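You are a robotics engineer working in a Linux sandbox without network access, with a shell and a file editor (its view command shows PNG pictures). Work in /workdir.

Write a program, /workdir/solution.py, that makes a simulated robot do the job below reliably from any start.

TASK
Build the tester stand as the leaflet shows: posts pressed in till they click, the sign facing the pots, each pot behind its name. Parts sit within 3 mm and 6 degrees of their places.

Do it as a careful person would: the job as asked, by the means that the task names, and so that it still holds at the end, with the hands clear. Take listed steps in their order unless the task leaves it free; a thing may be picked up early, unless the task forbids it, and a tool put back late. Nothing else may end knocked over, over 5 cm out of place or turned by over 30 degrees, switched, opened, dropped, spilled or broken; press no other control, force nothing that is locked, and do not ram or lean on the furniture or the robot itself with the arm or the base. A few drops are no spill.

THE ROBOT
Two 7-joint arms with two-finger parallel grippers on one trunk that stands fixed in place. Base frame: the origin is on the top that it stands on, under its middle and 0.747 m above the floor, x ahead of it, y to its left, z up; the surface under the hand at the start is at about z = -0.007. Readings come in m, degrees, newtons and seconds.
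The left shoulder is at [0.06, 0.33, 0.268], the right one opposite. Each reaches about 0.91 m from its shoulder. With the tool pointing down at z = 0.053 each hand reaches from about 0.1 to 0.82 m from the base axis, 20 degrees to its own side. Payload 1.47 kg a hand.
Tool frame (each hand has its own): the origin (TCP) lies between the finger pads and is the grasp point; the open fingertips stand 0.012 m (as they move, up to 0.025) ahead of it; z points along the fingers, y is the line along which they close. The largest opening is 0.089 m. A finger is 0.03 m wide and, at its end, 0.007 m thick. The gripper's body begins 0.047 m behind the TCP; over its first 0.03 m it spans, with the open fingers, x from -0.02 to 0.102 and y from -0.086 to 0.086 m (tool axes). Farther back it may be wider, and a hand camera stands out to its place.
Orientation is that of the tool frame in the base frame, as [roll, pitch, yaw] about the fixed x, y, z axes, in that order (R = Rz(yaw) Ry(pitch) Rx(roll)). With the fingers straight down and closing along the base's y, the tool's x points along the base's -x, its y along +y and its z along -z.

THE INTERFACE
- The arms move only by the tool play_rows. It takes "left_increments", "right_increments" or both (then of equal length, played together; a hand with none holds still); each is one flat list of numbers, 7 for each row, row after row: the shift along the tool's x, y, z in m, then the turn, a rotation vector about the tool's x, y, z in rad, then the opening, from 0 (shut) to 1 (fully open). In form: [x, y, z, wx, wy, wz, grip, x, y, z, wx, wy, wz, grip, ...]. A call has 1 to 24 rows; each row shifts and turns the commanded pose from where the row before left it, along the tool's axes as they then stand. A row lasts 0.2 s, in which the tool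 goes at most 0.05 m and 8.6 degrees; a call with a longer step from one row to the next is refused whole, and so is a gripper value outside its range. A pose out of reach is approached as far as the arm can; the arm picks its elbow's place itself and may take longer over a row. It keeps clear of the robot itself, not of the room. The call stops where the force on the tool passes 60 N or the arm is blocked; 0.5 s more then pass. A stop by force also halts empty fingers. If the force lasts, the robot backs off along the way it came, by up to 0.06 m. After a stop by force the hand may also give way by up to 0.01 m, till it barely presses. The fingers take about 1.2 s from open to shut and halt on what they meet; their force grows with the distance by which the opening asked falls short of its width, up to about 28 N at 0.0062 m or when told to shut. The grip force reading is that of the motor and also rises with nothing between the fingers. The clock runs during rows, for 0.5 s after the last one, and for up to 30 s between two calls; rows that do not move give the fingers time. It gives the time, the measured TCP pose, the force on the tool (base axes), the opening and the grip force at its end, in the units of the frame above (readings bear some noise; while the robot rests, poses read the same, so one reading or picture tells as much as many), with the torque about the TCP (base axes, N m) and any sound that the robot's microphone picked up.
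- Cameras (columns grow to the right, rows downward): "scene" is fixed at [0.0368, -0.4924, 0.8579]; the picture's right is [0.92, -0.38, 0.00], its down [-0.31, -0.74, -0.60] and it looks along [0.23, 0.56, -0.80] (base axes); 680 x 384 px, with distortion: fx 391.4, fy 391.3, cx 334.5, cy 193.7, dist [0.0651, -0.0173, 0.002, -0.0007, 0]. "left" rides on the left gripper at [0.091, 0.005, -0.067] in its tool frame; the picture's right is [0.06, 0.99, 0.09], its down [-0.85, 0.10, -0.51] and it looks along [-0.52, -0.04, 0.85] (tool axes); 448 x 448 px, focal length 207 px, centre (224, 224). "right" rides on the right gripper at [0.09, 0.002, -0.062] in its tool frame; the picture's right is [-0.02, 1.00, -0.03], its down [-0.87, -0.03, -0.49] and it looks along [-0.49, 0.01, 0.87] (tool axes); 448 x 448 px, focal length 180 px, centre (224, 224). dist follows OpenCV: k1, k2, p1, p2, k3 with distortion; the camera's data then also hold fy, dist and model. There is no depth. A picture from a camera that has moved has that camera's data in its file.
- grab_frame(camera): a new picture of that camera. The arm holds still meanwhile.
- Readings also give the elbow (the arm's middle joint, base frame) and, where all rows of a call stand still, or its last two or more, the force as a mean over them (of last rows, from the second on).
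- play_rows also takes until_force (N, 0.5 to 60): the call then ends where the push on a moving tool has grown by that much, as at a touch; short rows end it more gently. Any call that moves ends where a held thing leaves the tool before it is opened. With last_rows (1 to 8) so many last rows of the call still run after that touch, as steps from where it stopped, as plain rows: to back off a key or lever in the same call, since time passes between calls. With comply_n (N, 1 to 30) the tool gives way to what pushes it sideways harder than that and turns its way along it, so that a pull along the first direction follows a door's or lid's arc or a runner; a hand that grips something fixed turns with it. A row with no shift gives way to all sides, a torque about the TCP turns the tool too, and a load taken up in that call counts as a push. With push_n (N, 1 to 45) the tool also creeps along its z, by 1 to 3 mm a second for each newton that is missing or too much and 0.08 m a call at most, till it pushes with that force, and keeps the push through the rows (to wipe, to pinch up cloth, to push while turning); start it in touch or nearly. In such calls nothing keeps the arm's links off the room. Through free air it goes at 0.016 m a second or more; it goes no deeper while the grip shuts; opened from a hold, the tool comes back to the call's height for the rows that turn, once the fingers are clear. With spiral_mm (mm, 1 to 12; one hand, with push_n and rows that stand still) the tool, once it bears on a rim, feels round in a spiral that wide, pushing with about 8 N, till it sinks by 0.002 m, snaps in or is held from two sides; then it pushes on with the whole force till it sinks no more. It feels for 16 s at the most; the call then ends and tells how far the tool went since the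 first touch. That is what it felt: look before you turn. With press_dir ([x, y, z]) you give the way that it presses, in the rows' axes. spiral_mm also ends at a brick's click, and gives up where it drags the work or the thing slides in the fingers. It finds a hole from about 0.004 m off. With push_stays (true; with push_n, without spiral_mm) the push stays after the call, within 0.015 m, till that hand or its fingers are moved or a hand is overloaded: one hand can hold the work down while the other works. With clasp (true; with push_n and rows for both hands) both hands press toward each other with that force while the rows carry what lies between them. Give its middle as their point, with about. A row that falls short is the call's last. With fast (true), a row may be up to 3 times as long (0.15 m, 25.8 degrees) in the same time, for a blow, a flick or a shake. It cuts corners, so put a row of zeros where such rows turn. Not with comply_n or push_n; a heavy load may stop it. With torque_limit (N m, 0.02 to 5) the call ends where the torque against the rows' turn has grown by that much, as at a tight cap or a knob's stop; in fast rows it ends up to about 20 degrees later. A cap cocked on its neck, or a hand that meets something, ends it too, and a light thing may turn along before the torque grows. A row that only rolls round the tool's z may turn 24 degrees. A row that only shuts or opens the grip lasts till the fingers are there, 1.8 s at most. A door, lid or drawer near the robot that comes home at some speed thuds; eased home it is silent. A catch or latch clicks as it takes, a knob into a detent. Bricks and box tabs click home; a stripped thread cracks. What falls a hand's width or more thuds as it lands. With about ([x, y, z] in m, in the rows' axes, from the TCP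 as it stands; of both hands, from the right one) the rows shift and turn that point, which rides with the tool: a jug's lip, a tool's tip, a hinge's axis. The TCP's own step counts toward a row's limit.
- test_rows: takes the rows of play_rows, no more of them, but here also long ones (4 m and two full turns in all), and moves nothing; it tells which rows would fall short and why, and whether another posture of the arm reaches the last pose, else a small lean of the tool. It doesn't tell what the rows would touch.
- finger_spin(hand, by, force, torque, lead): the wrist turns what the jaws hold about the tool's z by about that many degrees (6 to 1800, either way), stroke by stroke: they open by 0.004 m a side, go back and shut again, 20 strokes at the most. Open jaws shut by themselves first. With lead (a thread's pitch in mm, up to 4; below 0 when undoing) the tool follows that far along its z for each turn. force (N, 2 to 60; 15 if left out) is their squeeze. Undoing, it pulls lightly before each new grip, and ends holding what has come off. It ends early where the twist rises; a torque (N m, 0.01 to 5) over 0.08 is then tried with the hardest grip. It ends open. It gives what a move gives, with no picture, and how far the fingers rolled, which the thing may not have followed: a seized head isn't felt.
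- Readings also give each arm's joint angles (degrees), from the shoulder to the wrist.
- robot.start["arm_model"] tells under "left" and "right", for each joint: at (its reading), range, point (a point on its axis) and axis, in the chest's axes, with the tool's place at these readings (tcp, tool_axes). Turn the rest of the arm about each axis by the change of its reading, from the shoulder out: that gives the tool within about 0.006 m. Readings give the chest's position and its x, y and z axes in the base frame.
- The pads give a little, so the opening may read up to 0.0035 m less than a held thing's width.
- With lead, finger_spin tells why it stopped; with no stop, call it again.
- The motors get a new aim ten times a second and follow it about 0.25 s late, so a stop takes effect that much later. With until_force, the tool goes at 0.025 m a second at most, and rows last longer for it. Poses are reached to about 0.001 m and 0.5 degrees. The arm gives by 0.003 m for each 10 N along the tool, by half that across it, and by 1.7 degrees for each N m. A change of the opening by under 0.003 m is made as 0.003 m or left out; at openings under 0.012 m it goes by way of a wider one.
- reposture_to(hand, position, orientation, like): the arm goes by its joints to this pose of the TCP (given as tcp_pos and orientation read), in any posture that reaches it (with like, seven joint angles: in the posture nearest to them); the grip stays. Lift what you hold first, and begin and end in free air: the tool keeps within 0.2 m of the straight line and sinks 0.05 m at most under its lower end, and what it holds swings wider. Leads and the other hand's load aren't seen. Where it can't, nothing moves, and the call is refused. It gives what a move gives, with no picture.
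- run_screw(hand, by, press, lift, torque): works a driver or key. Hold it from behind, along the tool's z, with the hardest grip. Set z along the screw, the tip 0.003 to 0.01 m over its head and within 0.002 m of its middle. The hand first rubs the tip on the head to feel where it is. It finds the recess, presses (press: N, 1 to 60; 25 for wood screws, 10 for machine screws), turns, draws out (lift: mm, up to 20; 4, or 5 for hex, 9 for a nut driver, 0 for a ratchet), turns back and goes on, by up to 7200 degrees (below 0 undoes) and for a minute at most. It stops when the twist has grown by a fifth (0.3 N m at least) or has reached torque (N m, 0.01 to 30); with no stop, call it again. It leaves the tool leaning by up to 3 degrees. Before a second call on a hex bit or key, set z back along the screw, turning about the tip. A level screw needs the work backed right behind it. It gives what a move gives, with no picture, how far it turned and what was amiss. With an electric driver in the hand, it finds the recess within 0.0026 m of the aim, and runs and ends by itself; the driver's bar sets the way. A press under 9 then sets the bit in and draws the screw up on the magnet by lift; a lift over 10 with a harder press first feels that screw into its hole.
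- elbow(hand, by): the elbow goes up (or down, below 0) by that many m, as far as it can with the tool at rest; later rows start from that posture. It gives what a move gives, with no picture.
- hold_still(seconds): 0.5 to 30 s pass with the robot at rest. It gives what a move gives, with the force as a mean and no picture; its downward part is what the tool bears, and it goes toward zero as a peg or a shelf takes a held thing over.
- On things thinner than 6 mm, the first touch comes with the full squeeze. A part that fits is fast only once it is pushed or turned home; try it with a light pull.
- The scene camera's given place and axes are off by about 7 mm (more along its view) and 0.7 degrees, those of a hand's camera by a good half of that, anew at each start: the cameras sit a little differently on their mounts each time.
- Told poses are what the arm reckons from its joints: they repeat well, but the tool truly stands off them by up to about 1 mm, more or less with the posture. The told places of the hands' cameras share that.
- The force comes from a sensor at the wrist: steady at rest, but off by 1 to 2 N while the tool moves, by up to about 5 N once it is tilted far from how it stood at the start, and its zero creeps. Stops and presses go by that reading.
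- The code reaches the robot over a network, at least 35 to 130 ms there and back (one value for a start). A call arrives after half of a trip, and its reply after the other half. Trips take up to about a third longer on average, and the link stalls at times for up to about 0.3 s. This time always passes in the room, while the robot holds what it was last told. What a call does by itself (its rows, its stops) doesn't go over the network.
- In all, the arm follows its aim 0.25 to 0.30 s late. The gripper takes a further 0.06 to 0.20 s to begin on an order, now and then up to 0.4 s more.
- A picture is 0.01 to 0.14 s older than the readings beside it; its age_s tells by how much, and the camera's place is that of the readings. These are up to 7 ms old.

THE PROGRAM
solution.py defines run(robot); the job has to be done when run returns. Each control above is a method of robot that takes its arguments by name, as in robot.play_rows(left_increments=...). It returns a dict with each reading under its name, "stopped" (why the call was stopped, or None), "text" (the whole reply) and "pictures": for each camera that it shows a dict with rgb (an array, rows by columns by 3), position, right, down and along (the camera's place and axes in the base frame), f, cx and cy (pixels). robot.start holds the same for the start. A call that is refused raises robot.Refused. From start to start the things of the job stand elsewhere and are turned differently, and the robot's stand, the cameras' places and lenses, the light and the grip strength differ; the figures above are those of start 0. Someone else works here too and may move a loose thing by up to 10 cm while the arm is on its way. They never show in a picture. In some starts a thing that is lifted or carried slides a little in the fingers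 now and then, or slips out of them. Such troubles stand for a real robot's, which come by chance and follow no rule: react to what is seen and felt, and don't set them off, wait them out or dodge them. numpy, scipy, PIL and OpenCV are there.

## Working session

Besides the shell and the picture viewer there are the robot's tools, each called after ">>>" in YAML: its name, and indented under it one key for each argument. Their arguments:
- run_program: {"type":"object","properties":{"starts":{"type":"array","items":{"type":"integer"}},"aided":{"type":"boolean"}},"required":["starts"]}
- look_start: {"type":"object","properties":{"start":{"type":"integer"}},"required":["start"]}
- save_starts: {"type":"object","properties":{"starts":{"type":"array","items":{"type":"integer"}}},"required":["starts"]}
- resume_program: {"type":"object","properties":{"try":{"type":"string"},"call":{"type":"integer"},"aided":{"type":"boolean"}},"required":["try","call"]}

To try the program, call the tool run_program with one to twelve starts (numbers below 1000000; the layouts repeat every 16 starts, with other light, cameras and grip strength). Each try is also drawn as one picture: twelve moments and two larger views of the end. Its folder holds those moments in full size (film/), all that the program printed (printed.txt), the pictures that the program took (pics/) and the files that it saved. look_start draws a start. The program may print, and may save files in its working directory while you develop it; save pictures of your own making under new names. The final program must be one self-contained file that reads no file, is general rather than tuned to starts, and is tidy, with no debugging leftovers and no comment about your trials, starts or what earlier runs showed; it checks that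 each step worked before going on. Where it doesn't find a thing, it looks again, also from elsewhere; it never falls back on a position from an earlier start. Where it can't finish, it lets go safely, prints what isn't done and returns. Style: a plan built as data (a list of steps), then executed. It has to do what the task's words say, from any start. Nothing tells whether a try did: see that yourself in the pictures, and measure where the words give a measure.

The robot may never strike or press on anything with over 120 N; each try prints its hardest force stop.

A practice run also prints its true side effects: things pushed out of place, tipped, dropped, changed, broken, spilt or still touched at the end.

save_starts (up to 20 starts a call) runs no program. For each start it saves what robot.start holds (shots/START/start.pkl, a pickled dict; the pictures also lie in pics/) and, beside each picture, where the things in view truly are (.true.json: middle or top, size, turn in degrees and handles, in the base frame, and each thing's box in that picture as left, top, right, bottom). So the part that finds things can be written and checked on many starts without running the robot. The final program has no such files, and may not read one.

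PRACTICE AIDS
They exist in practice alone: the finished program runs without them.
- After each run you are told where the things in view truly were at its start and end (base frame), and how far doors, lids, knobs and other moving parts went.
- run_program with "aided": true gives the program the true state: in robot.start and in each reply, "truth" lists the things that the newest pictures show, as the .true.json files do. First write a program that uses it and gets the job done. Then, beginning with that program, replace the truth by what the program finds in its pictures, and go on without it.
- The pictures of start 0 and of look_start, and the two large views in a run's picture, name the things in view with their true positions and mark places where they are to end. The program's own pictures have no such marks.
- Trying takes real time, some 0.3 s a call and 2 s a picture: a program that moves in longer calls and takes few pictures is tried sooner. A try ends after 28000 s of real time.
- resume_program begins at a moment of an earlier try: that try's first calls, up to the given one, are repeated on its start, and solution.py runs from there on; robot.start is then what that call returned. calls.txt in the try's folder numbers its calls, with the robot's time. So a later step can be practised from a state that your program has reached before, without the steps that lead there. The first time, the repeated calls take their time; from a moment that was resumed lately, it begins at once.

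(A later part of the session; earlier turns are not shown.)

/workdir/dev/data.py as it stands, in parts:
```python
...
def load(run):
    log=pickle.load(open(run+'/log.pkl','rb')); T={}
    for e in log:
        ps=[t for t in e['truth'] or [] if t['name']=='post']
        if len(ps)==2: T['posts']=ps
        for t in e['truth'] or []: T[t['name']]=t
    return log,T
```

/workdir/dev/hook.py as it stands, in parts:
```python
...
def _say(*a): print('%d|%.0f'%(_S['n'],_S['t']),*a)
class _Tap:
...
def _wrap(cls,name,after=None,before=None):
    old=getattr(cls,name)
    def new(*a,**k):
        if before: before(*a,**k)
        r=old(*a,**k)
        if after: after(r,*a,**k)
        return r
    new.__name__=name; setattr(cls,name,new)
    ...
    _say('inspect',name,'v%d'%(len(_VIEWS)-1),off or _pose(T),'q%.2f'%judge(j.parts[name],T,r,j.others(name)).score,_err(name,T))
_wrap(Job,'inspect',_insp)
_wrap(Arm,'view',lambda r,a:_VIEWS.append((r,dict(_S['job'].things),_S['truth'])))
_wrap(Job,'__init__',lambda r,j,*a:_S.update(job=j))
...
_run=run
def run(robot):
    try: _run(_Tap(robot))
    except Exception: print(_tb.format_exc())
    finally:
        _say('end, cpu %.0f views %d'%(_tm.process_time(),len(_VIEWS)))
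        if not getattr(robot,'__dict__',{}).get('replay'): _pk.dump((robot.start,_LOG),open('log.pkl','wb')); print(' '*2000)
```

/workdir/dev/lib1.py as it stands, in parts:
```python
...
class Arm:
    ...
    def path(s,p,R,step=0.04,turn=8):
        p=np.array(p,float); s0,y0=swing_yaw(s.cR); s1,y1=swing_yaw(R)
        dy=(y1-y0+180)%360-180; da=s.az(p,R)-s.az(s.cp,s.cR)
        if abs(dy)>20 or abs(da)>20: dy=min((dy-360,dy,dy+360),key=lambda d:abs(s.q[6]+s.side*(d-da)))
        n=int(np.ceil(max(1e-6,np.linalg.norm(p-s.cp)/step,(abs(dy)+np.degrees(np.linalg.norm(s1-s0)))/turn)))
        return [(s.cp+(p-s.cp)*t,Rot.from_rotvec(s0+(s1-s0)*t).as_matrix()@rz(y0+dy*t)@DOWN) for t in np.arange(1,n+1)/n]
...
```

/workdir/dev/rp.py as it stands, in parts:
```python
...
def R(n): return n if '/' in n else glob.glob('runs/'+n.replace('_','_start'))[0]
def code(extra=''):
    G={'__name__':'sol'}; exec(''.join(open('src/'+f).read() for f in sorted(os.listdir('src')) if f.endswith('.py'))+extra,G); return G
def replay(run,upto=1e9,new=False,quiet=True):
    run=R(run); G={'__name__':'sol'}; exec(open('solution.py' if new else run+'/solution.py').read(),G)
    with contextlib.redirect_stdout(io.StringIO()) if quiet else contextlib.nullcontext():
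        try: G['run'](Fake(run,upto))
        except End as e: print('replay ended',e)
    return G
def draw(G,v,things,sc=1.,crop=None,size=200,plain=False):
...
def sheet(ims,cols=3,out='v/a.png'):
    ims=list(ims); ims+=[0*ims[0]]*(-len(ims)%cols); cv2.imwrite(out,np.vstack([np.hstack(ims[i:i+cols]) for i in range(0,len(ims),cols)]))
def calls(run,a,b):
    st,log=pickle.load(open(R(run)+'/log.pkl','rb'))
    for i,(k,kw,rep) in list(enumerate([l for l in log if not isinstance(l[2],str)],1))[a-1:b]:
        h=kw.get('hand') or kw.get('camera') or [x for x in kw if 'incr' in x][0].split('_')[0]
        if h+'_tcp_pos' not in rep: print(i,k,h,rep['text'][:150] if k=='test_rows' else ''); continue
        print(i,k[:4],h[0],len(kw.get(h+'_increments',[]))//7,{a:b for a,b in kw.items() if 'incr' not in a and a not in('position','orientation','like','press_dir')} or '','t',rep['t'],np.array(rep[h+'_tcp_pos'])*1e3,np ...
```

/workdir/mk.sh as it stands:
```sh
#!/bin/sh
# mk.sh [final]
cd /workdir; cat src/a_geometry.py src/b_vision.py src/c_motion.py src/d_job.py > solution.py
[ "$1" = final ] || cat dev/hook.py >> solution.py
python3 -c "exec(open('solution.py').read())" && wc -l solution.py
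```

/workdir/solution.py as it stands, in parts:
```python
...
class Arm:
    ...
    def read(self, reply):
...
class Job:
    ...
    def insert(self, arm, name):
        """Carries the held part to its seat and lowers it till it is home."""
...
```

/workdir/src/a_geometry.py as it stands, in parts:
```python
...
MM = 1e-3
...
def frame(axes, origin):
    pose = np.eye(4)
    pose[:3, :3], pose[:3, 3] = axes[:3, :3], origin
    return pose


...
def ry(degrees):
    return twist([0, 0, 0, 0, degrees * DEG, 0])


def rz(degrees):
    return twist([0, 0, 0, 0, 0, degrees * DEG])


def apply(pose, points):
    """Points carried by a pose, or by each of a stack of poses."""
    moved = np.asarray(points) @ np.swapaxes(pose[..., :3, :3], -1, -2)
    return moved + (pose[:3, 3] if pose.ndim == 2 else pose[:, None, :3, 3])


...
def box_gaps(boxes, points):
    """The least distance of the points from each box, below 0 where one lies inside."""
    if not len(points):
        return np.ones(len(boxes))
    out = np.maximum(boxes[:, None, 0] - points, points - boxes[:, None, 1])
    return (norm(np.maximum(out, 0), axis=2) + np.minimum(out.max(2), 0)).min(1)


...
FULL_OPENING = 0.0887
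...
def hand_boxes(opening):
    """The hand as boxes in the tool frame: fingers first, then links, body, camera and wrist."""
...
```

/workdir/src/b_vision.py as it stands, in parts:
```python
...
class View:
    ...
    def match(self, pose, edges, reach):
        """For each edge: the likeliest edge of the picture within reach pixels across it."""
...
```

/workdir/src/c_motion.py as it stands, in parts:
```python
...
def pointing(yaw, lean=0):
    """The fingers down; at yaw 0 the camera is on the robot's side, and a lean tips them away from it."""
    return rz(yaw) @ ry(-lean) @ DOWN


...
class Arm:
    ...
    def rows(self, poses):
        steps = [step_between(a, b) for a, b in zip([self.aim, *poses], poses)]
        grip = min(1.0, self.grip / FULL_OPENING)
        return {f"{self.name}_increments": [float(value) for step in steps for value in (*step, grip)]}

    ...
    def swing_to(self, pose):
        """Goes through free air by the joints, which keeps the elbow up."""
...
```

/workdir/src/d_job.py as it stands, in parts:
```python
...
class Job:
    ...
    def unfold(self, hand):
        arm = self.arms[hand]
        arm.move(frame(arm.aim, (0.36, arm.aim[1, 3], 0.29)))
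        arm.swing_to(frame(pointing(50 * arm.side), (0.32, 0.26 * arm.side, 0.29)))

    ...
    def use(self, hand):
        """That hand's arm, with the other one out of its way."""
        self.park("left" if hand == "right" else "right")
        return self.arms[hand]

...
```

```bash
cd /workdir && export OPENBLAS_NUM_THREADS=1 && python3 - <<'E'
p='dev/hook.py'; s=open(p).read()
s=s.replace("_VIEWS.append((r,dict(_S['job'].things),_S['truth']))","_VIEWS.append((r,dict(_S['job'].things),_S['truth']) if _S.get('replay') else None) or _slim())")
s=s.replace("_wrap(Job,'inspect',_insp)","""def _slim():
    if _S.get('replay') and len(_VIEWS)>16:
        for k in ('hsv','edge_distance'): _VIEWS[-17][0].__dict__.pop(k,None)
_wrap(Job,'inspect',_insp)""")
s=s.replace("    try: _run(_Tap(robot))","    _S['replay']=getattr(robot,'__dict__',{}).get('replay')\n    try: _run(_Tap(robot))")
s=s.replace("_say('end, cpu %.0f views %d'%(_tm.process_time(),len(_VIEWS)))","import resource; _say('end, cpu %.0f views %d rss %d'%(_tm.process_time(),len(_VIEWS),resource.getrusage(0).ru_maxrss//1000))")
open(p,'w').write(s)
E
./mk.sh; cp dev/hook.py /tmp/hook.py
python3 - <<'E'
p='dev/rp.py'; s=open(p).read()
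s=s.replace("exec(open('solution.py' if new else run+'/solution.py').read(),G)","exec(open('solution.py' if new else run+'/solution.py').read().split('# ======== dev hook')[0]+(open('dev/hook.py').read() if new or '_slim' not in open(run+'/solution.py').read() else open(run+'/solution.py').read().split('# ======== dev hook')[1]),G)")
open(p,'w').write(s)
E
python3 -c "
import sys; sys.path.insert(0,'dev')
from rp import *
G=replay('013_0',415)
V=G['_VIEWS']
ims=[]
for i in (94,95,105,106):
    v,th,tr=V[i]; n='turmeric pot' if i<100 else 'vanilla pot'
    print(i,G['agreement'](*th[n],v,[t for k,t in th.items() if k!=n],2.1))
    ims.append(draw(G,v,[th[n]],1.4))
sheet(ims,2)
for r,a,b in (('013_2',100,109),('013_7',140,151)):
    calls(r,a,b); st,log=pickle.load(open(R(r)+'/log.pkl','rb')); print([np.round(x,3) if not isinstance(x,str) else x for x in log[-1][1].values()], np.array(log[-1][1]['position'])*1e3)
" | cut -c1-200
```

```text
Traceback (most recent call last):
  File "<string>", line 1, in <module>
    exec(open('solution.py').read())
    ~~~~^^^^^^^^^^^^^^^^^^^^^^^^^^^^
  File "<string>", line 1625
    _wrap(Arm,'view',lambda r,a:_VIEWS.append((r,dict(_S['job'].things),_S['truth']) if _S.get('replay') else None) or _slim()))
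                                                                                                                               ^
SyntaxError: unmatched ')'
Traceback (most recent call last):
  File "<string>", line 4, in <module>
    G=replay('013_0',415)
  File "/workdir/dev/rp.py", line 21, in replay
    run=R(run); G={'__name__':'sol'}; exec(open('solution.py' if new else run+'/solution.py').read().split('# ======== dev hook')[0]+(open('dev/hook.py').read() if new or '_slim' not in open(run+'/solution.py').read() else open(run+'/solution.py').read().split('# ======== dev hook')[1]),G)
                                      ~~~~^^^^^^^^^^^^^^^^^^^^^^^^^^^^^^^^^^^^^^^^^^^^^^^^^^^^^^^^^^^^^^^^^^^^^^^^^^^^^^^^^^^^^^^^^^^^^^^^^^^^^^^^^^^^^^^^^^^^^^^^^^^^^^^^^^^^^^^^^^^^^^^^^^^^^^^^^^^^^^^^^^^^^^^^^^^^^^^^^^^^^^^^^^^^^^^^^^^^^^^^^^^^^^^^^^^^^^^^^^^^^^^^^^^^^^^^^^^^^^^^^^^^^^^^
  File "<string>", line 1627
    _wrap(Arm,'view',lambda r,a:_VIEWS.append((r,dict(_S['job'].things),_S['truth']) if _S.get('replay') else None) or _slim()))
                                                                                                                               ^
SyntaxError: unmatched ')'
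```

View /workdir/v/a.png

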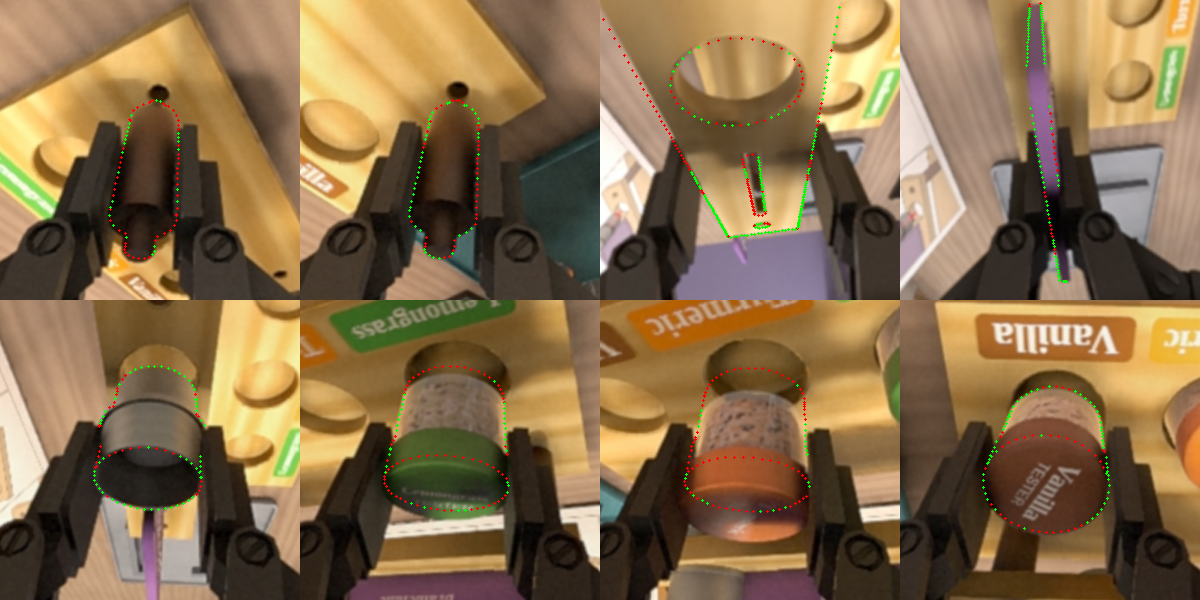

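```bash
cd /workdir && export OPENBLAS_NUM_THREADS=1 && sed -i 's/ or _slim()))$/ or _slim())/' dev/hook.py && ./mk.sh && python3 -c "
import sys; sys.path.insert(0,'dev')
from rp import *
G=replay('013_0',415)
V=G['_VIEWS']
ims=[]
for i in (94,95,105,106):
    v,th,tr=V[i]; n='turmeric pot' if i<100 else 'vanilla pot'
    print(i,G['agreement'](*th[n],v,[t for k,t in th.items() if k!=n],2.1))
    ims.append(draw(G,v,[th[n]],1.4,G['place'](th[n].pose),160))
sheet(ims,4)
for r,a,b in (('013_2',100,109),('013_7',140,151)):
    calls(r,a,b); st,log=pickle.load(open(R(r)+'/log.pkl','rb')); print([np.round(x,3) if not isinstance(x,str) else x for x in log[-1][1].values()], np.array(log[-1][1]['position'])*1e3)
" | cut -c1-200
```

```text
1648 solution.py
94 (0.8962868452072144, np.float64(1.0))
95 (0.7792225480079651, np.float64(1.0))
105 (0.8918929165536231, np.float64(1.0))
106 (0.4496185334174188, np.float64(1.0))
100 play r 2  t 125.4 [290.8 251.7  61.4] [-179.9   -3.1   66. ] F [-0.4, -0.2, -0.3] o 29.6 q [68 39  0 91  0 47  3] 
101 play r 4  t 126.8 [290.6 251.3 121.6] [-179.9   -3.1   66. ] F [-0.3, -0.1, 0.2] o 29.6 q [68 34  1 89 -1 54  3] 
102 repo l 0 {'hand': 'left'} t 129.0 [244.7 488.3 251.4] [166.5   4.1  32. ] F [0.1, -0.4, 0.6] o 88.7 q [-51 -41   0 147  11  82 -21] 
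103 repo l 0 {'hand': 'left'} t 131.2 [220.  529.9 249.9] [-180.    -0.1  -40. ] F [0.2, -0.1, 0.7] o 88.7 q [-51 -45   0 150   0  75 -91] 
104 play r 2  t 132.2 [290.7 251.  133.8] [-179.9   -3.1   66. ] F [-0.6, -0.3, -0.1] o 29.6 q [68 33  1 88 -1 56  3] 
105 repo r 0 {'hand': 'right'} t 134.8 [299.3 256.1 167.8] [179.9   0.1 -31.8] F [-0.4, -0.1, -0.1] o 29.6 q [68 35  0 78  0 67 99] 
106 play r 2  t 136.8 [299.4 256.1 167.5] [179.9   0.1 -31.8] F [-0.3, 0.0, 0.0] o 88.7 q [68 35  0 78  0 67 99] 
107 grab_frame right 
108 repo r 0 {'hand': 'right'} t 139.6 [289.3 260.9 167.3] [179.8   0.   68.3] F [-0.2, -0.3, -0.1] o 88.7 q [68 35  1 78 -1 67  1] 
109 grab_frame right 
['right', array([0.3, 0.2, 0.2]), array([-180. ,    0. ,  168.3]), array([ 68.7,  32.7,   0. ,  81.9,  -0. ,  65.4, -99.6])] [285.6 249.8 167. ]
140 repo r 0 {'hand': 'right'} t 187.7 [225.5 -90.1 194.5] [-179.8    0.1   80.5] F [-0.1, -0.1, 0.2] o 88.8 q [ 54 -34   1 153   1  61 -26] 
141 grab_frame right 
142 repo r 0 {'hand': 'right'} t 190.4 [ 229.1 -106.8  194.6] [-179.9    0.1  -19.9] F [-0.1, -0.1, -0.1] o 88.8 q [ 51 -37   2 155   2  62  71] 
143 grab_frame right 
144 repo r 0 {'hand': 'right'} t 194.4 [ 357.2 -111.7  194.3] [179.9   0.  -87.4] F [-0.2, -0.1, -0.1] o 88.8 q [ 36 -17   0 140   0  57 124] 
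145 grab_frame right 
146 repo r 0 {'hand': 'right'} t 197.3 [ 371.9 -101.   194.6] [180.    0.2  12.5] F [0.2, 0.0, 0.2] o 88.8 q [ 38 -14  -1 137   0  57  24] 
147 grab_frame right 
148 repo r 0 {'hand': 'right'} t 200.0 [359.  -88.6 194. ] [-179.9   -0.1  112.6] F [-0.1, -0.1, -0.1] o 88.8 q [ 40 -14  -1 138   0  57 -74] 
149 grab_frame right 
150 repo r 0 {'hand': 'right'} t 203.9 [307.4  41.3 194.6] [179.9   0.  142.1] F [-0.3, -0.2, 0.0] o 88.8 q [ 49  -2   7 125   0  57 -86] 
151 repo r 0 {'hand': 'right'} t 205.8 [259.1 169.5 194.5] [-179.9    0.   171.3] F [-0.2, 0.1, -0.1] o 88.8 q [  66   15    2  104   -1   61 -102] 
['right', array([0.2, 0.3, 0.2]), array([ 180. ,    0. , -159.2]), array([  76.7,   37.6,    0. ,   69.5,   -0. ,   72.9, -124. ])] [208.6 299.4 194.4]
```

View /workdir/v/a.png

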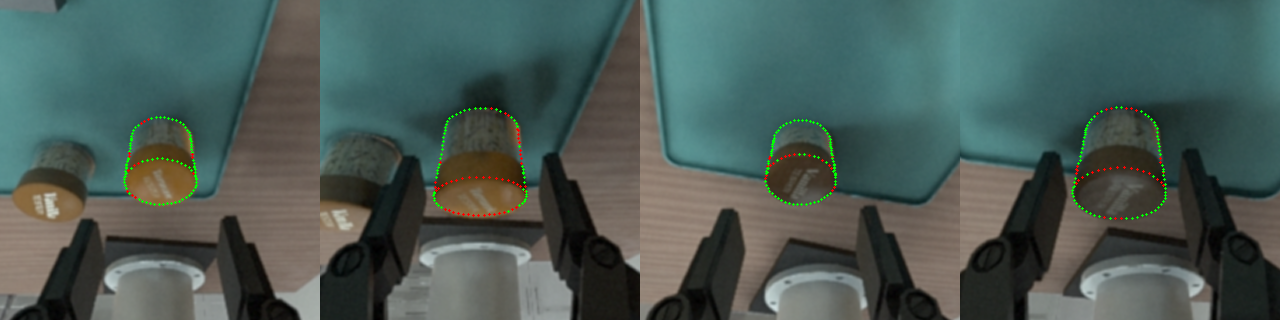

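```bash
cd /workdir && export OPENBLAS_NUM_THREADS=1 && grep -A22 'inspect lemongrass' runs/013_start4/printed.txt | head -24 | cut -c1-180; python3 -c "
import sys; sys.path.insert(0,'dev')
from rp import *
st,log=pickle.load(open(R('013_4')+'/log.pkl','rb'))
n=0
for i,(k,kw,rep) in enumerate(log):
    if k=='reposture_to' and (isinstance(rep,str) or isinstance(log[min(i+1,len(log)-1)][2],str)):
        print(i,np.array(kw['position'])*1e3,np.array(kw['orientation']),np.array(kw['like']),rep if isinstance(rep,str) else 'ok'); n+=1
        if n>10: break
print(st['arm_model']['left'])
"
cat src/a_geometry.py src/b_vision.py src/c_motion.py src/d_job.py > solution.py; cat >> solution.py <<'E'
def run(robot):
    np.set_printoptions(precision=0,suppress=True)
    job=Job(robot); job.unfold('left'); job.unfold('right'); arm=job.use('right')
    first=True
    for z in (0.08,0.19):
      for y in (0.2,0.27):
        for yaw in (0,-45,-90,-135,180,45):
            if z==0.08: zz=0.13
            else: zz=z
            try: arm.swing_to(frame(pointing(yaw),(0.36,y,0.19)))
            except Trouble as t: print(z,y,yaw,'no start',t); continue
            lim=None
            for x in np.arange(0.32,0.09,-0.02):
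                txt=robot.test_rows(**arm.rows([frame(pointing(yaw),(0.36,y,z)),frame(pointing(yaw),(x,y,z))]))['text']
                if 'every row' not in txt:
                    if first: print(txt); first=False
                    lim=x; break
            lim2=None
            for x in np.arange(0.32,0.13,-0.02):
                try: arm.swing_to(frame(pointing(yaw),(x,y,zz)))
                except Trouble as t: lim2=x; break
            print(z,y,yaw,'rows fail at',lim and round(lim,2),'repo fail at (z %.2f)'%zz,lim2 and round(lim2,2))
            try: arm.swing_to(frame(pointing(yaw),(0.36,y,0.19)))
            except Trouble as t: print('no back',t)
E
```

```text
321|423 inspect lemongrass pot v79 [225.7 -128.1 17.5] yaw 0.0 tilt 0.0 q0.91 ERR [-0.3 -0.1 -0.5] tyaw -162.0 ttilt 0
321|423  choose right [226.3 -127.1 41.5] yaw -122 tilt 8 cost 0.2 open 62 
327|435   lower 45.2 went 45.4 F [0.0 -0.3 0.1]
330|436  picked open 46.4/46.2
333|441 REFUSED reposture_to it found no way there; nothing moved
333|441 REFUSED reposture_to it found no way there; nothing moved
the lemongrass pot can't be set down as it is held; looking again
335|449   lower 157.9 went 92.4 F [0.2 -0.5 0.3]
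344|461 inspect lemongrass pot v85 [219.5 107.2 31.3] yaw -111.1 tilt 0.0 q0.87 ERR [-0.5 0.2 -0.7] tyaw -81.0 ttilt 0
344|461  choose right [218.3 107.0 55.2] yaw 8 tilt 8 cost 0.4 open 62 
353|482   lower 45.2 went 44.8 F [0.1 -0.4 0.2]
356|484  picked open 46.4/46.2
357|485 REFUSED reposture_to it found no way there; nothing moved
358|487 REFUSED reposture_to it found no way there; nothing moved
the lemongrass pot can't be set down as it is held; looking again
360|494   lower 152.7 went 88.7 F [0.1 -0.1 0.6]
370|506 inspect lemongrass pot v91 [220.0 107.5 31.4] yaw 18.2 tilt 0.0 q0.87 ERR [0.0 0.5 -0.6] tyaw -81.0 ttilt 0
370|506  choose right [218.8 107.4 55.3] yaw 1 tilt 8 cost 0.4 open 62 
379|526   lower 44.2 went 43.4 F [0.1 0.0 0.4]
382|528  picked open 46.0/46.2
383|529 REFUSED reposture_to it found no way there; nothing moved
384|531 REFUSED reposture_to it found no way there; nothing moved
the lemongrass pot can't be set down as it is held; looking again
386|538   lower 152.5 went 87.4 F [0.0 -0.2 0.8]
332 [217.5 105.7 149.5] [179.2   4.4 138.8] [ 71.9   5.    0.  124.5  -5.6  51.6 -63.4] ok
333 [213.1 222.  149.5] [-180.     7.9  179.4] [ 77.1  22.7   0.  101.   -9.4  55.  -97. ] it found no way there; nothing moved
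334 [213.3 221.3 132.1] [-180.     7.9 -150.6] [  76.2   21.5    0.   106.7   -7.9   46.6 -128. ] it found no way there; nothing moved
359 [213.6 222.4 139.2] [-180.     8.1  179.4] [ 77.1  23.5   0.  101.6  -9.8  53.6 -96.5] it found no way there; nothing moved
361 [213.7 222.  143.8] [ 180.     8.1 -150.6] [  76.3   20.6    0.   106.    -7.9   48.1 -128.1] it found no way there; nothing moved
387 [213.2 222.2 139.3] [-180.     8.1  179.8] [ 77.1  23.4   0.  101.7  -9.8  53.5 -96.9] it found no way there; nothing moved
389 [213.4 221.6 144.6] [-180.     8.1 -150.2] [  76.3   20.5    0.   106.1   -7.9   48.1 -128.5] it found no way there; nothing moved
414 [214.1 222.2 139.2] [-180.     7.9  179.5] [ 77.   23.5   0.  101.6  -9.6  53.6 -96.9] it found no way there; nothing moved
415 [214.1 222.1 131.6] [-180.     7.9 -150.5] [  76.2   21.7    0.   106.5   -7.9   46.6 -128.1] it found no way there; nothing moved
441 [214.  222.3 139.4] [-180.     8.   179.6] [ 77.   23.4   0.  101.6  -9.7  53.6 -96.8] it found no way there; nothing moved
442 [214.  222.1 131.3] [-180.     8.  -150.4] [  76.2   21.7    0.   106.6   -8.    46.5 -128.1] it found no way there; nothing moved
{'at': [45.25, -38.2, -26.06, 130.84, -15.83, 84.66, -154.18], 'range': [[-175.0, 175.0], [-116.0, 118.0], [-175.0, 175.0], [-3.0, 181.0], [-175.0, 175.0], [-95.0, 178.0], [-175.0, 175.0]], 'point': [[0.06, 0.33, 0.0], [0.06, 0.33, 0.0], [-0.0676, 0.4587, 0.2303], [-0.0251, 0.4486, 0.2595], [0.2975, 0.3165, 0.3016], [0.2975, 0.3165, 0.3016], [0.3659, 0.2835, 0.2046]], 'axis': [[0.0, 0.0, -1.0], [0.7102, 0.704, 0.0], [0.4354, -0.4392, -0.7859], [0.3949, 0.8776, -0.2717], [-0.8968, 0.4325, 0.0936], [0.4344, 0.9007, -0.0001], [0.0006, -0.0002, 1.0]], 'slides': [False, False, False, False, False, False, False],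 'tcp': [0.3658, 0.2835, 0.0548], 'tool_axes': [[-1.0, -0.0012, 0.0006], [-0.0012, 1.0, 0.0002], [-0.0006, 0.0002, -1.0]]}
```

>>> run_program:
  starts: [2]
  aided: true

```text
start 2: the program ran to its end; ended at 216 s after 355 calls; force stops 0; side effects: none; picture: runs/014_start2/film.png
truly, at the start (base frame, m): top shelf middle [0.153, 0.509, 0.016], turned 14.0 degrees; sign middle [0.319, 0.501, 0.046], turned 98.0 degrees; spatula cup middle [0.268, -0.049, 0.027], turned 118.0 degrees; lemongrass tester middle [0.254, -0.201, 0.024], turned 159.0 degrees; turmeric tester middle [0.251, -0.12, 0.024], turned 72.0 degrees; vanilla tester middle [0.369, -0.195, 0.024], turned 58.0 degrees; post middle [0.367, -0.044, 0.046], turned -88.0 degrees; post middle [0.369, -0.112, 0.046], turned -85.0 degrees; tester stand leaflet middle [0.52, 0.179, 0.138], turned -84.0 degrees; tester pot tray middle [0.307, -0.115, 0.009], turned -88.0 degrees; tester board tray middle [0.257, 0.492, 0.008], turned -82.0 degrees; mailer bundle middle [0.555, 0.586, 0.021], turned -73.0 degrees; tester stand base middle [0.254, 0.149, 0.007], turned -84.0 degrees; ribbon reel middle [0.584, -0.242, 0.013], turned -55.0 degrees; card pack middle [0.666, -0.11, 0.014], turned -94.0 degrees
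truly, at the end (base frame, m): top shelf middle [0.153, 0.509, 0.016], turned 14.0 degrees; sign middle [0.319, 0.501, 0.046], turned 98.0 degrees; spatula cup middle [0.268, -0.049, 0.027], turned 118.0 degrees; turmeric tester middle [0.251, -0.12, 0.024], turned 72.0 degrees; vanilla tester middle [0.369, -0.195, 0.024], turned 58.0 degrees; tester stand leaflet middle [0.52, 0.179, 0.138], turned -84.0 degrees; tester stand base middle [0.254, 0.149, 0.007], turned -84.0 degrees; tester board tray middle [0.257, 0.492, 0.008], turned -82.0 degrees; mailer bundle middle [0.555, 0.586, 0.021], turned -73.0 degrees; tester pot tray middle [0.307, -0.115, 0.009], turned -88.0 degrees
right hand would fall short: row 2 (row 2: the arm would meet the other arm; short by 0.006 m and 0.0 degrees; no clear posture reaches the last pose from here; it does with the tool turned by [-11.0, 11.0, 0.0] degrees about the base axes)
0.08 0.2 0 rows fail at 0.18 repo fail at (z 0.13) 0.18
0.08 0.2 -45 rows fail at 0.18 repo fail at (z 0.13) 0.22
0.08 0.2 -90 rows fail at 0.18 repo fail at (z 0.13) 0.18
0.08 0.2 -135 rows fail at 0.18 repo fail at (z 0.13) 0.2
0.08 0.2 180 rows fail at 0.18 repo fail at (z 0.13) 0.18
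0.08 0.2 45 rows fail at 0.18 repo fail at (z 0.13) 0.18
0.08 0.27 0 rows fail at 0.2 repo fail at (z 0.13) 0.24
0.08 0.27 -45 rows fail at 0.2 repo fail at (z 0.13) 0.22
0.08 0.27 -90 rows fail at 0.22 repo fail at (z 0.13) 0.22
0.08 0.27 -135 rows fail at 0.2 repo fail at (z 0.13) 0.22
0.08 0.27 180 rows fail at 0.2 repo fail at (z 0.13) 0.22
0.08 0.27 45 rows fail at 0.2 repo fail at (z 0.13) 0.22
0.19 0.2 0 rows fail at 0.24 repo fail at (z 0.19) 0.24
0.19 0.2 -45 rows fail at 0.26 repo fail at (z 0.19) 0.26
0.19 0.2 -90 rows fail at 0.18 repo fail at (z 0.19) 0.2
0.19 0.2 -135 rows fail at 0.22 repo fail at (z 0.19) 0.24
0.19 0.2 180 rows fail at 0.2 repo fail at (z 0.19) 0.2
0.19 0.2 45 rows fail at 0.22 repo fail at (z 0.19) 0.24
0.19 0.27 0 rows fail at 0.28 repo fail at (z 0.19) 0.28
0.19 0.27 -45 rows fail at 0.22 repo fail at (z 0.19) 0.22
0.19 0.27 -90 rows fail at 0.26 repo fail at (z 0.19) 0.26
0.19 0.27 -135 rows fail at 0.22 repo fail at (z 0.19) 0.22
0.19 0.27 180 rows fail at 0.22 repo fail at (z 0.19) 0.22
0.19 0.27 45 rows fail at 0.22 repo fail at (z 0.19) 0.22
```

```bash
cd /workdir && export OPENBLAS_NUM_THREADS=1 && ./mk.sh && python3 -c "
import sys,re; sys.path.insert(0,'dev')
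from rp import *
G=code(); globals().update(G)
B=hand_boxes(FULL_OPENING); S=np.array([[.06,.33,.268]])
def d(T): 
    g=box_gaps(B,apply(inv(T),S)); return '%3.0f(%d)'%(g.min()/MM,g.argmin())
for l in open('runs/014_start2/printed.txt'):
    m=re.match(r'(\S+) (\S+) (\S+) rows fail at (\S+) repo fail at \(z (\S+)\) (\S+)',l)
    if not m: continue
    z,y,yaw,a,zz,b=map(float,m.groups())
    print(z,y,yaw,'rows fail/ok',d(frame(pointing(yaw),(a,y,z))),d(frame(pointing(yaw),(a+.02,y,z))),' repo',d(frame(pointing(yaw),(b,y,zz))),d(frame(pointing(yaw),(b+.02,y,zz))))
for p,o in (([213.1,222.,149.5],[-180.,7.9,179.4]),([213.3,221.3,132.1],[-180,7.9,-150.6]),([285.6,249.8,167.],[-180,0,168.3]),([208.6,299.4,194.4],[180,0,-159.2])):
    print(d(frame(Rotation.from_euler('xyz',o,degrees=True).as_matrix(),np.array(p)*MM)))
"
```

```text
1648 solution.py
0.08 0.2 0.0 rows fail/ok 106(14) 120(14)  repo 107(14) 109(12)
0.08 0.2 -45.0 rows fail/ok  91(12) 100(12)  repo  86(12) 100(12)
0.08 0.2 -90.0 rows fail/ok 106(14) 120(14)  repo  98(12) 118(12)
0.08 0.2 -135.0 rows fail/ok 126(10) 137(10)  repo 111(10) 125(10)
0.08 0.2 180.0 rows fail/ok 103(11) 115(11)  repo  95(11) 109(11)
0.08 0.2 45.0 rows fail/ok 126(10) 137(10)  repo  98(10) 111(10)
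0.08 0.27 0.0 rows fail/ok  80(13)  89(12)  repo  72(12)  89(12)
0.08 0.27 -45.0 rows fail/ok  79(13)  92(12)  repo  61(12)  80(12)
0.08 0.27 -90.0 rows fail/ok 110(14) 130(14)  repo  92(10) 108(10)
0.08 0.27 -135.0 rows fail/ok  92(14) 107(11)  repo  93(10) 112(10)
0.08 0.27 180.0 rows fail/ok  89(11) 107(11)  repo 100(11) 120(11)
0.08 0.27 45.0 rows fail/ok  92(14) 108(14)  repo  93(10) 112(10)
0.19 0.2 0.0 rows fail/ok 120(12) 131(12)  repo 120(12) 131(12)
0.19 0.2 -45.0 rows fail/ok 114(12) 131(12)  repo 114(12) 131(12)
0.19 0.2 -90.0 rows fail/ok  95(12) 115(12)  repo 115(12) 132(10)
0.19 0.2 -135.0 rows fail/ok 119(10) 134(10)  repo 134(10) 150(10)
0.19 0.2 180.0 rows fail/ok 109(11) 124(11)  repo 109(11) 124(11)
0.19 0.2 45.0 rows fail/ok 119(10) 134(10)  repo 134(10) 150(10)
0.19 0.27 0.0 rows fail/ok 104(12) 123(12)  repo 104(12) 123(12)
0.19 0.27 -45.0 rows fail/ok  57(12)  77(12)  repo  57(12)  77(12)
0.19 0.27 -90.0 rows fail/ok 120(10) 139(10)  repo 120(10) 139(10)
0.19 0.27 -135.0 rows fail/ok  85(10) 105(10)  repo  85(10) 105(10)
0.19 0.27 180.0 rows fail/ok 100(11) 120(11)  repo 100(11) 120(11)
0.19 0.27 45.0 rows fail/ok  85(10) 105(10)  repo  85(10) 105(10)
 86(12)
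103(10)
115(12)
 57(12)
```

View /workdir/runs/014_start2/film.png

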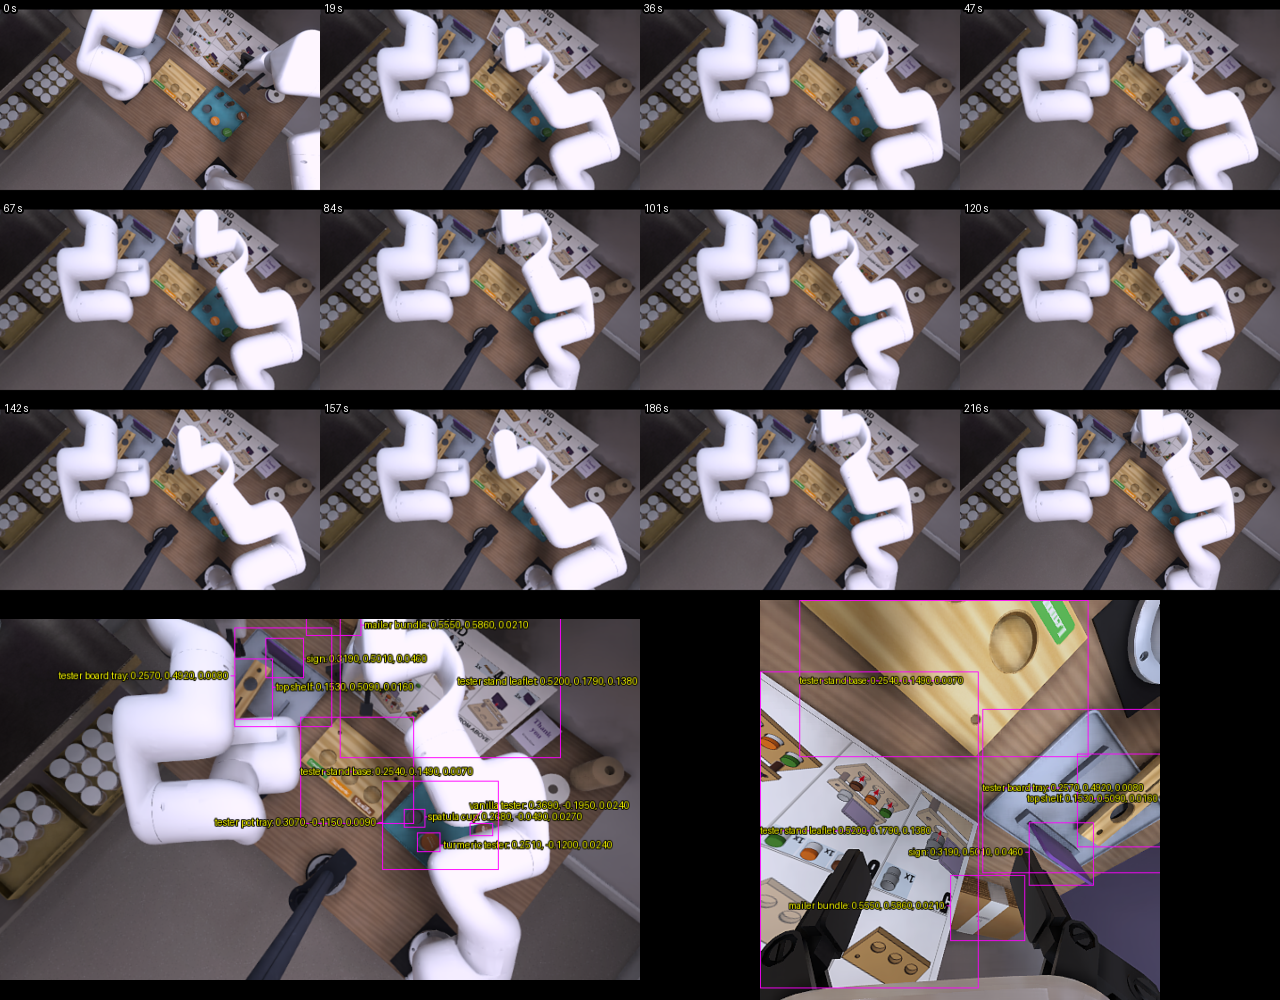

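```bash
cd /workdir && export OPENBLAS_NUM_THREADS=1 && python3 -c "
import sys,re,glob; sys.path.insert(0,'dev')
from rp import *
G=code(); globals().update(G)
B=hand_boxes(FULL_OPENING); S=np.array([[.06,.33,.268]])
F=[];O=[]
for l in open('runs/014_start2/printed.txt'):
    m=re.match(r'(\S+) (\S+) (\S+) rows fail at (\S+) repo fail at \(z (\S+)\) (\S+)',l)
    if not m: continue
    z,y,yaw,a,zz,b=map(float,m.groups())
    F+=[frame(pointing(yaw),(b,y,zz))]; O+=[frame(pointing(yaw),(b+.02,y,zz))]
res=[]
for L in (0,.03,.045,.06,.075,.09):
  for up in (0,.05,.1):
    P=S+np.linspace(0,L,5)[:,None]*rz(-39)[:3,0]; P=np.vstack([P,P[-1]+up*(rz(51)@ry(-45))[:3,2]])
    f=np.array([box_gaps(B,apply(inv(T),P)).min() for T in F]); o=np.array([box_gaps(B,apply(inv(T),P)).min() for T in O])
    if up==0: print(L,up,'fail max',np.sort(f)[-6:]/MM,'ok min',np.sort(o)[:6]/MM)
fs=sorted(glob.glob('shots/*/pics/*scene.png'),key=lambda f:int(f.split('/')[1]))[:16]
sheet([cv2.resize((255*(cv2.imread(f)/255)**.6).astype(np.uint8),(340,192),interpolation=cv2.INTER_AREA) for f in fs],4); print(len(fs))
"
```

```text
0 0 fail max [114.  115.3 120.  120.2 133.6 133.6] ok min [ 76.5  79.9  88.5 100.4 105.  105. ]
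0.03 0 fail max [ 84.3  91.7  92.5  92.8 103.6 103.6] ok min [59.5 61.5 63.8 71.6 79.1 80.9]
0.045 0 fail max [70.9 78.8 79.4 80.1 88.6 88.6] ok min [49.2 55.2 57.5 59.8 64.1 70.6]
0.06 0 fail max [58.8 64.2 67.  68.2 73.6 73.6] ok min [38.9 44.2 49.3 53.6 57.1 57.1]
0.075 0 fail max [48.4 49.9 55.4 57.8 58.6 58.6] ok min [30.3 32.4 34.5 42.7 42.7 47.2]
0.09 0 fail max [36.2 40.9 43.6 43.6 43.7 48.4] ok min [20.1 24.3 24.4 28.7 28.7 33. ]
16
```

View /workdir/v/a.png

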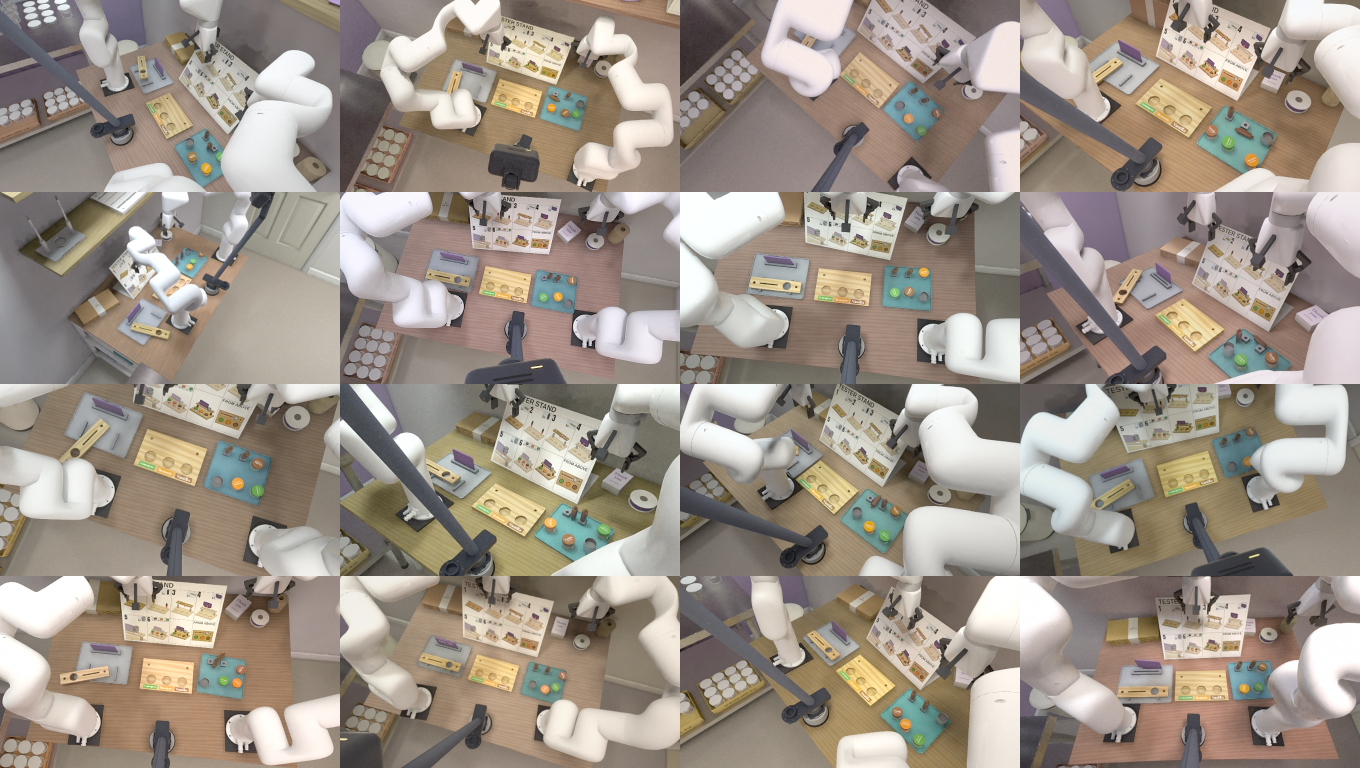

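```bash
cd /workdir && export OPENBLAS_NUM_THREADS=1
python3 -c "
import sys; sys.path.insert(0,'dev')
from rp import *
ims=[]
for run,n in (('012_3',107),('013_2',99)):
    G=replay(run,n); V=G['_VIEWS']; job=G['_S']['job']
    name,a,b,h0,l0,h1,tool=G['_HOLD'][-1]
    part=job.parts[name]
    for i in range(a,b):
        v=V[i][0]
        print(run,i,[round(G['agreement'](part,tool@h,v)[0],2) for h in (h0,h1)])
        for h in (h0,h1): ims.append(draw(G,v,[(part,tool@h)],2 if i==a else 4,G['place'](tool@h0),160))
sheet(ims,4)
"; grep -E 'hold|lower' runs/013_start2/printed.txt
```

```text
012_3 32 [0.65, 0.65]
012_3 33 [0.7, 0.69]
013_2 27 [0.65, 0.69]
013_2 28 [0.7, 0.6]
81|103   lower 53.6 went 53.3 F [-0.7 -0.1 0.0]
95|117   hold v27+1 [292.1 254.5 89.4] yaw -114 tilt 0 slid [2.1 -1.8 2.3] 3.3 ERR [2.0 2.4 1.4] tyaw -54.0 ttilt 0 mytilt 3.2
98|122   lower 27.6 went 13.3 F [-0.1 0.7 1.0]
99|124   lower 14.3 went 1.5 F [0.8 1.5 -1.7]
```

View /workdir/v/a.png

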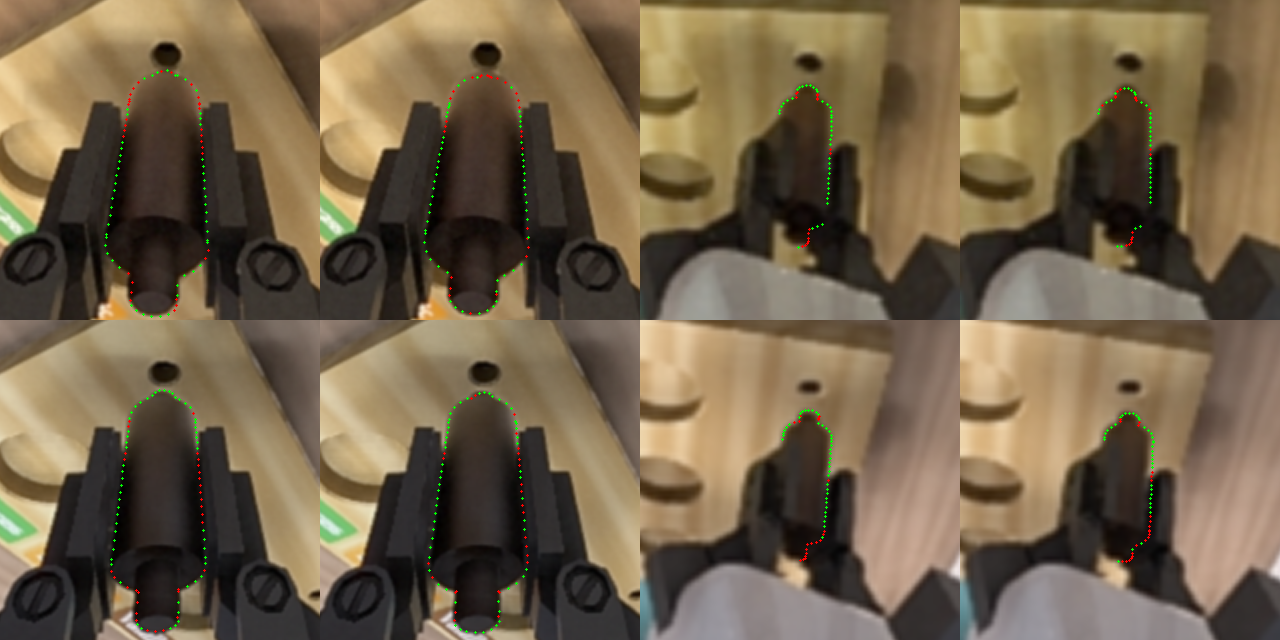

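```bash
cd /workdir && sed -n 12,24p runs/013_start1/printed.txt | cut -c1-170; ls runs/013_start1/pics | grep png | sed -n 36,48p | tr '\n' ' '; echo; sed -n 1,16p runs/013_start7/printed.txt | cut -c1-170; python3 - <<'E'
import cv2,glob,numpy as np
fs=sorted(glob.glob('runs/013_start1/pics/*.png'))
fs=[f for f in fs if '/000_' not in f]
ims=[cv2.resize((255*(cv2.imread(fs[i])/255)**.7).astype(np.uint8)[120:420,74:374],None,fx=1.1,fy=1.1) for i in (32,34,35,36,41,43,44,45)]
cv2.imwrite('v/a.png',np.vstack([np.hstack(ims[:4]),np.hstack(ims[4:])]))
E
```

```text
113|150   heard snap
113|150   push went [0.0 -0.3 -1.2] F [-0.7 -2.9 10.6]
123|165   LOST right post v33
123|165 inspect right post v33 [331.0 -51.3 8.0] yaw 84.0 tilt 90.0 q0.76 ERR [0.0 0.7 1.0] tyaw 174.0 ttilt 90
123|165  choose right [334.2 -21.2 26.2] yaw -96 tilt 20 cost 3.0 open 28 
130|182   lower 45.1 went 41.3 F [-0.2 -1.1 0.3]
134|185  picked open 21.6/22.1
135|186   stopped stopped in row 4 (right hand): the held thing left the tool; the commanded pose is now the measured one
the right arm stopped: stopped in row 4 (right hand): the held thing left the tool; the commanded pose is now the measured one; looking again
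144|199   LOST turmeric pot v39
150|216 inspect right post v42 [344.5 -36.3 7.7] yaw 91.2 tilt 90.0 q0.72 ERR [-0.5 0.7 0.7] tyaw -178.0 ttilt 90
150|216  choose right [343.9 -6.0 25.9] yaw -89 tilt 20 cost 0.9 open 38 
157|230   lower 44.9 went 43.3 F [-0.9 -0.6 2.9]
146_right.png 148_right.png 155_right.png 158_right.png 161_right.png 167_right.png 170_right.png 172_right.png 175_right.png 177_right.png 179_right.png 186_right.png 188_right.png 
49|55 calibrated base [273.1 85.1 1.4] yaw -94.5 tilt 0.0 s 0.9571 ERR [0.1 -0.9 -0.6] tyaw -94.0 ttilt 0
57|66 survey left missing []
67|80 survey right missing ['right post']
73|94 inspect left post v22 [332.9 -107.6 32.2] yaw 0.0 tilt 0.0 q0.81 ERR [-0.1 -0.6 0.2] tyaw -120.0 ttilt 0
73|94  choose right [332.9 -107.6 50.9] yaw -138 tilt 0 cost 0.2 open 37 
80|104   lower 50.8 went 51.4 F [0.0 -0.2 0.0]
83|106  picked open 20.9/21.1
90|112   host True [-1.5 0.1 0.0]
91|112   hold v27+0 [324.0 172.7 79.0] yaw -115 tilt 0 slid [0.0 -0.0 0.0] 0.0 ERR [-0.2 -0.7 -0.1] tyaw -97.0 ttilt 0 mytilt 0.1
93|116   lower 26.5 went 14.3 F [-0.1 -0.1 0.6]
102|129 inspect left post v30 OFF [0.2 -0.2 -0.1] yaw -150.4 tilt 0.0 q0.91 ERR [-0.7 -0.8 0.2] tyaw -97.0 ttilt 0
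108|139   lower 16.0 went 11.6 F [0.1 -0.4 0.9]
115|146   heard snap
115|146   push went [0.1 -0.5 -1.3] F [-0.2 -2.4 15.4]
151|206 REFUSED reposture_to it found no way there; nothing moved
Stopped: the right arm can't go there (it found no way there; nothing moved).
```

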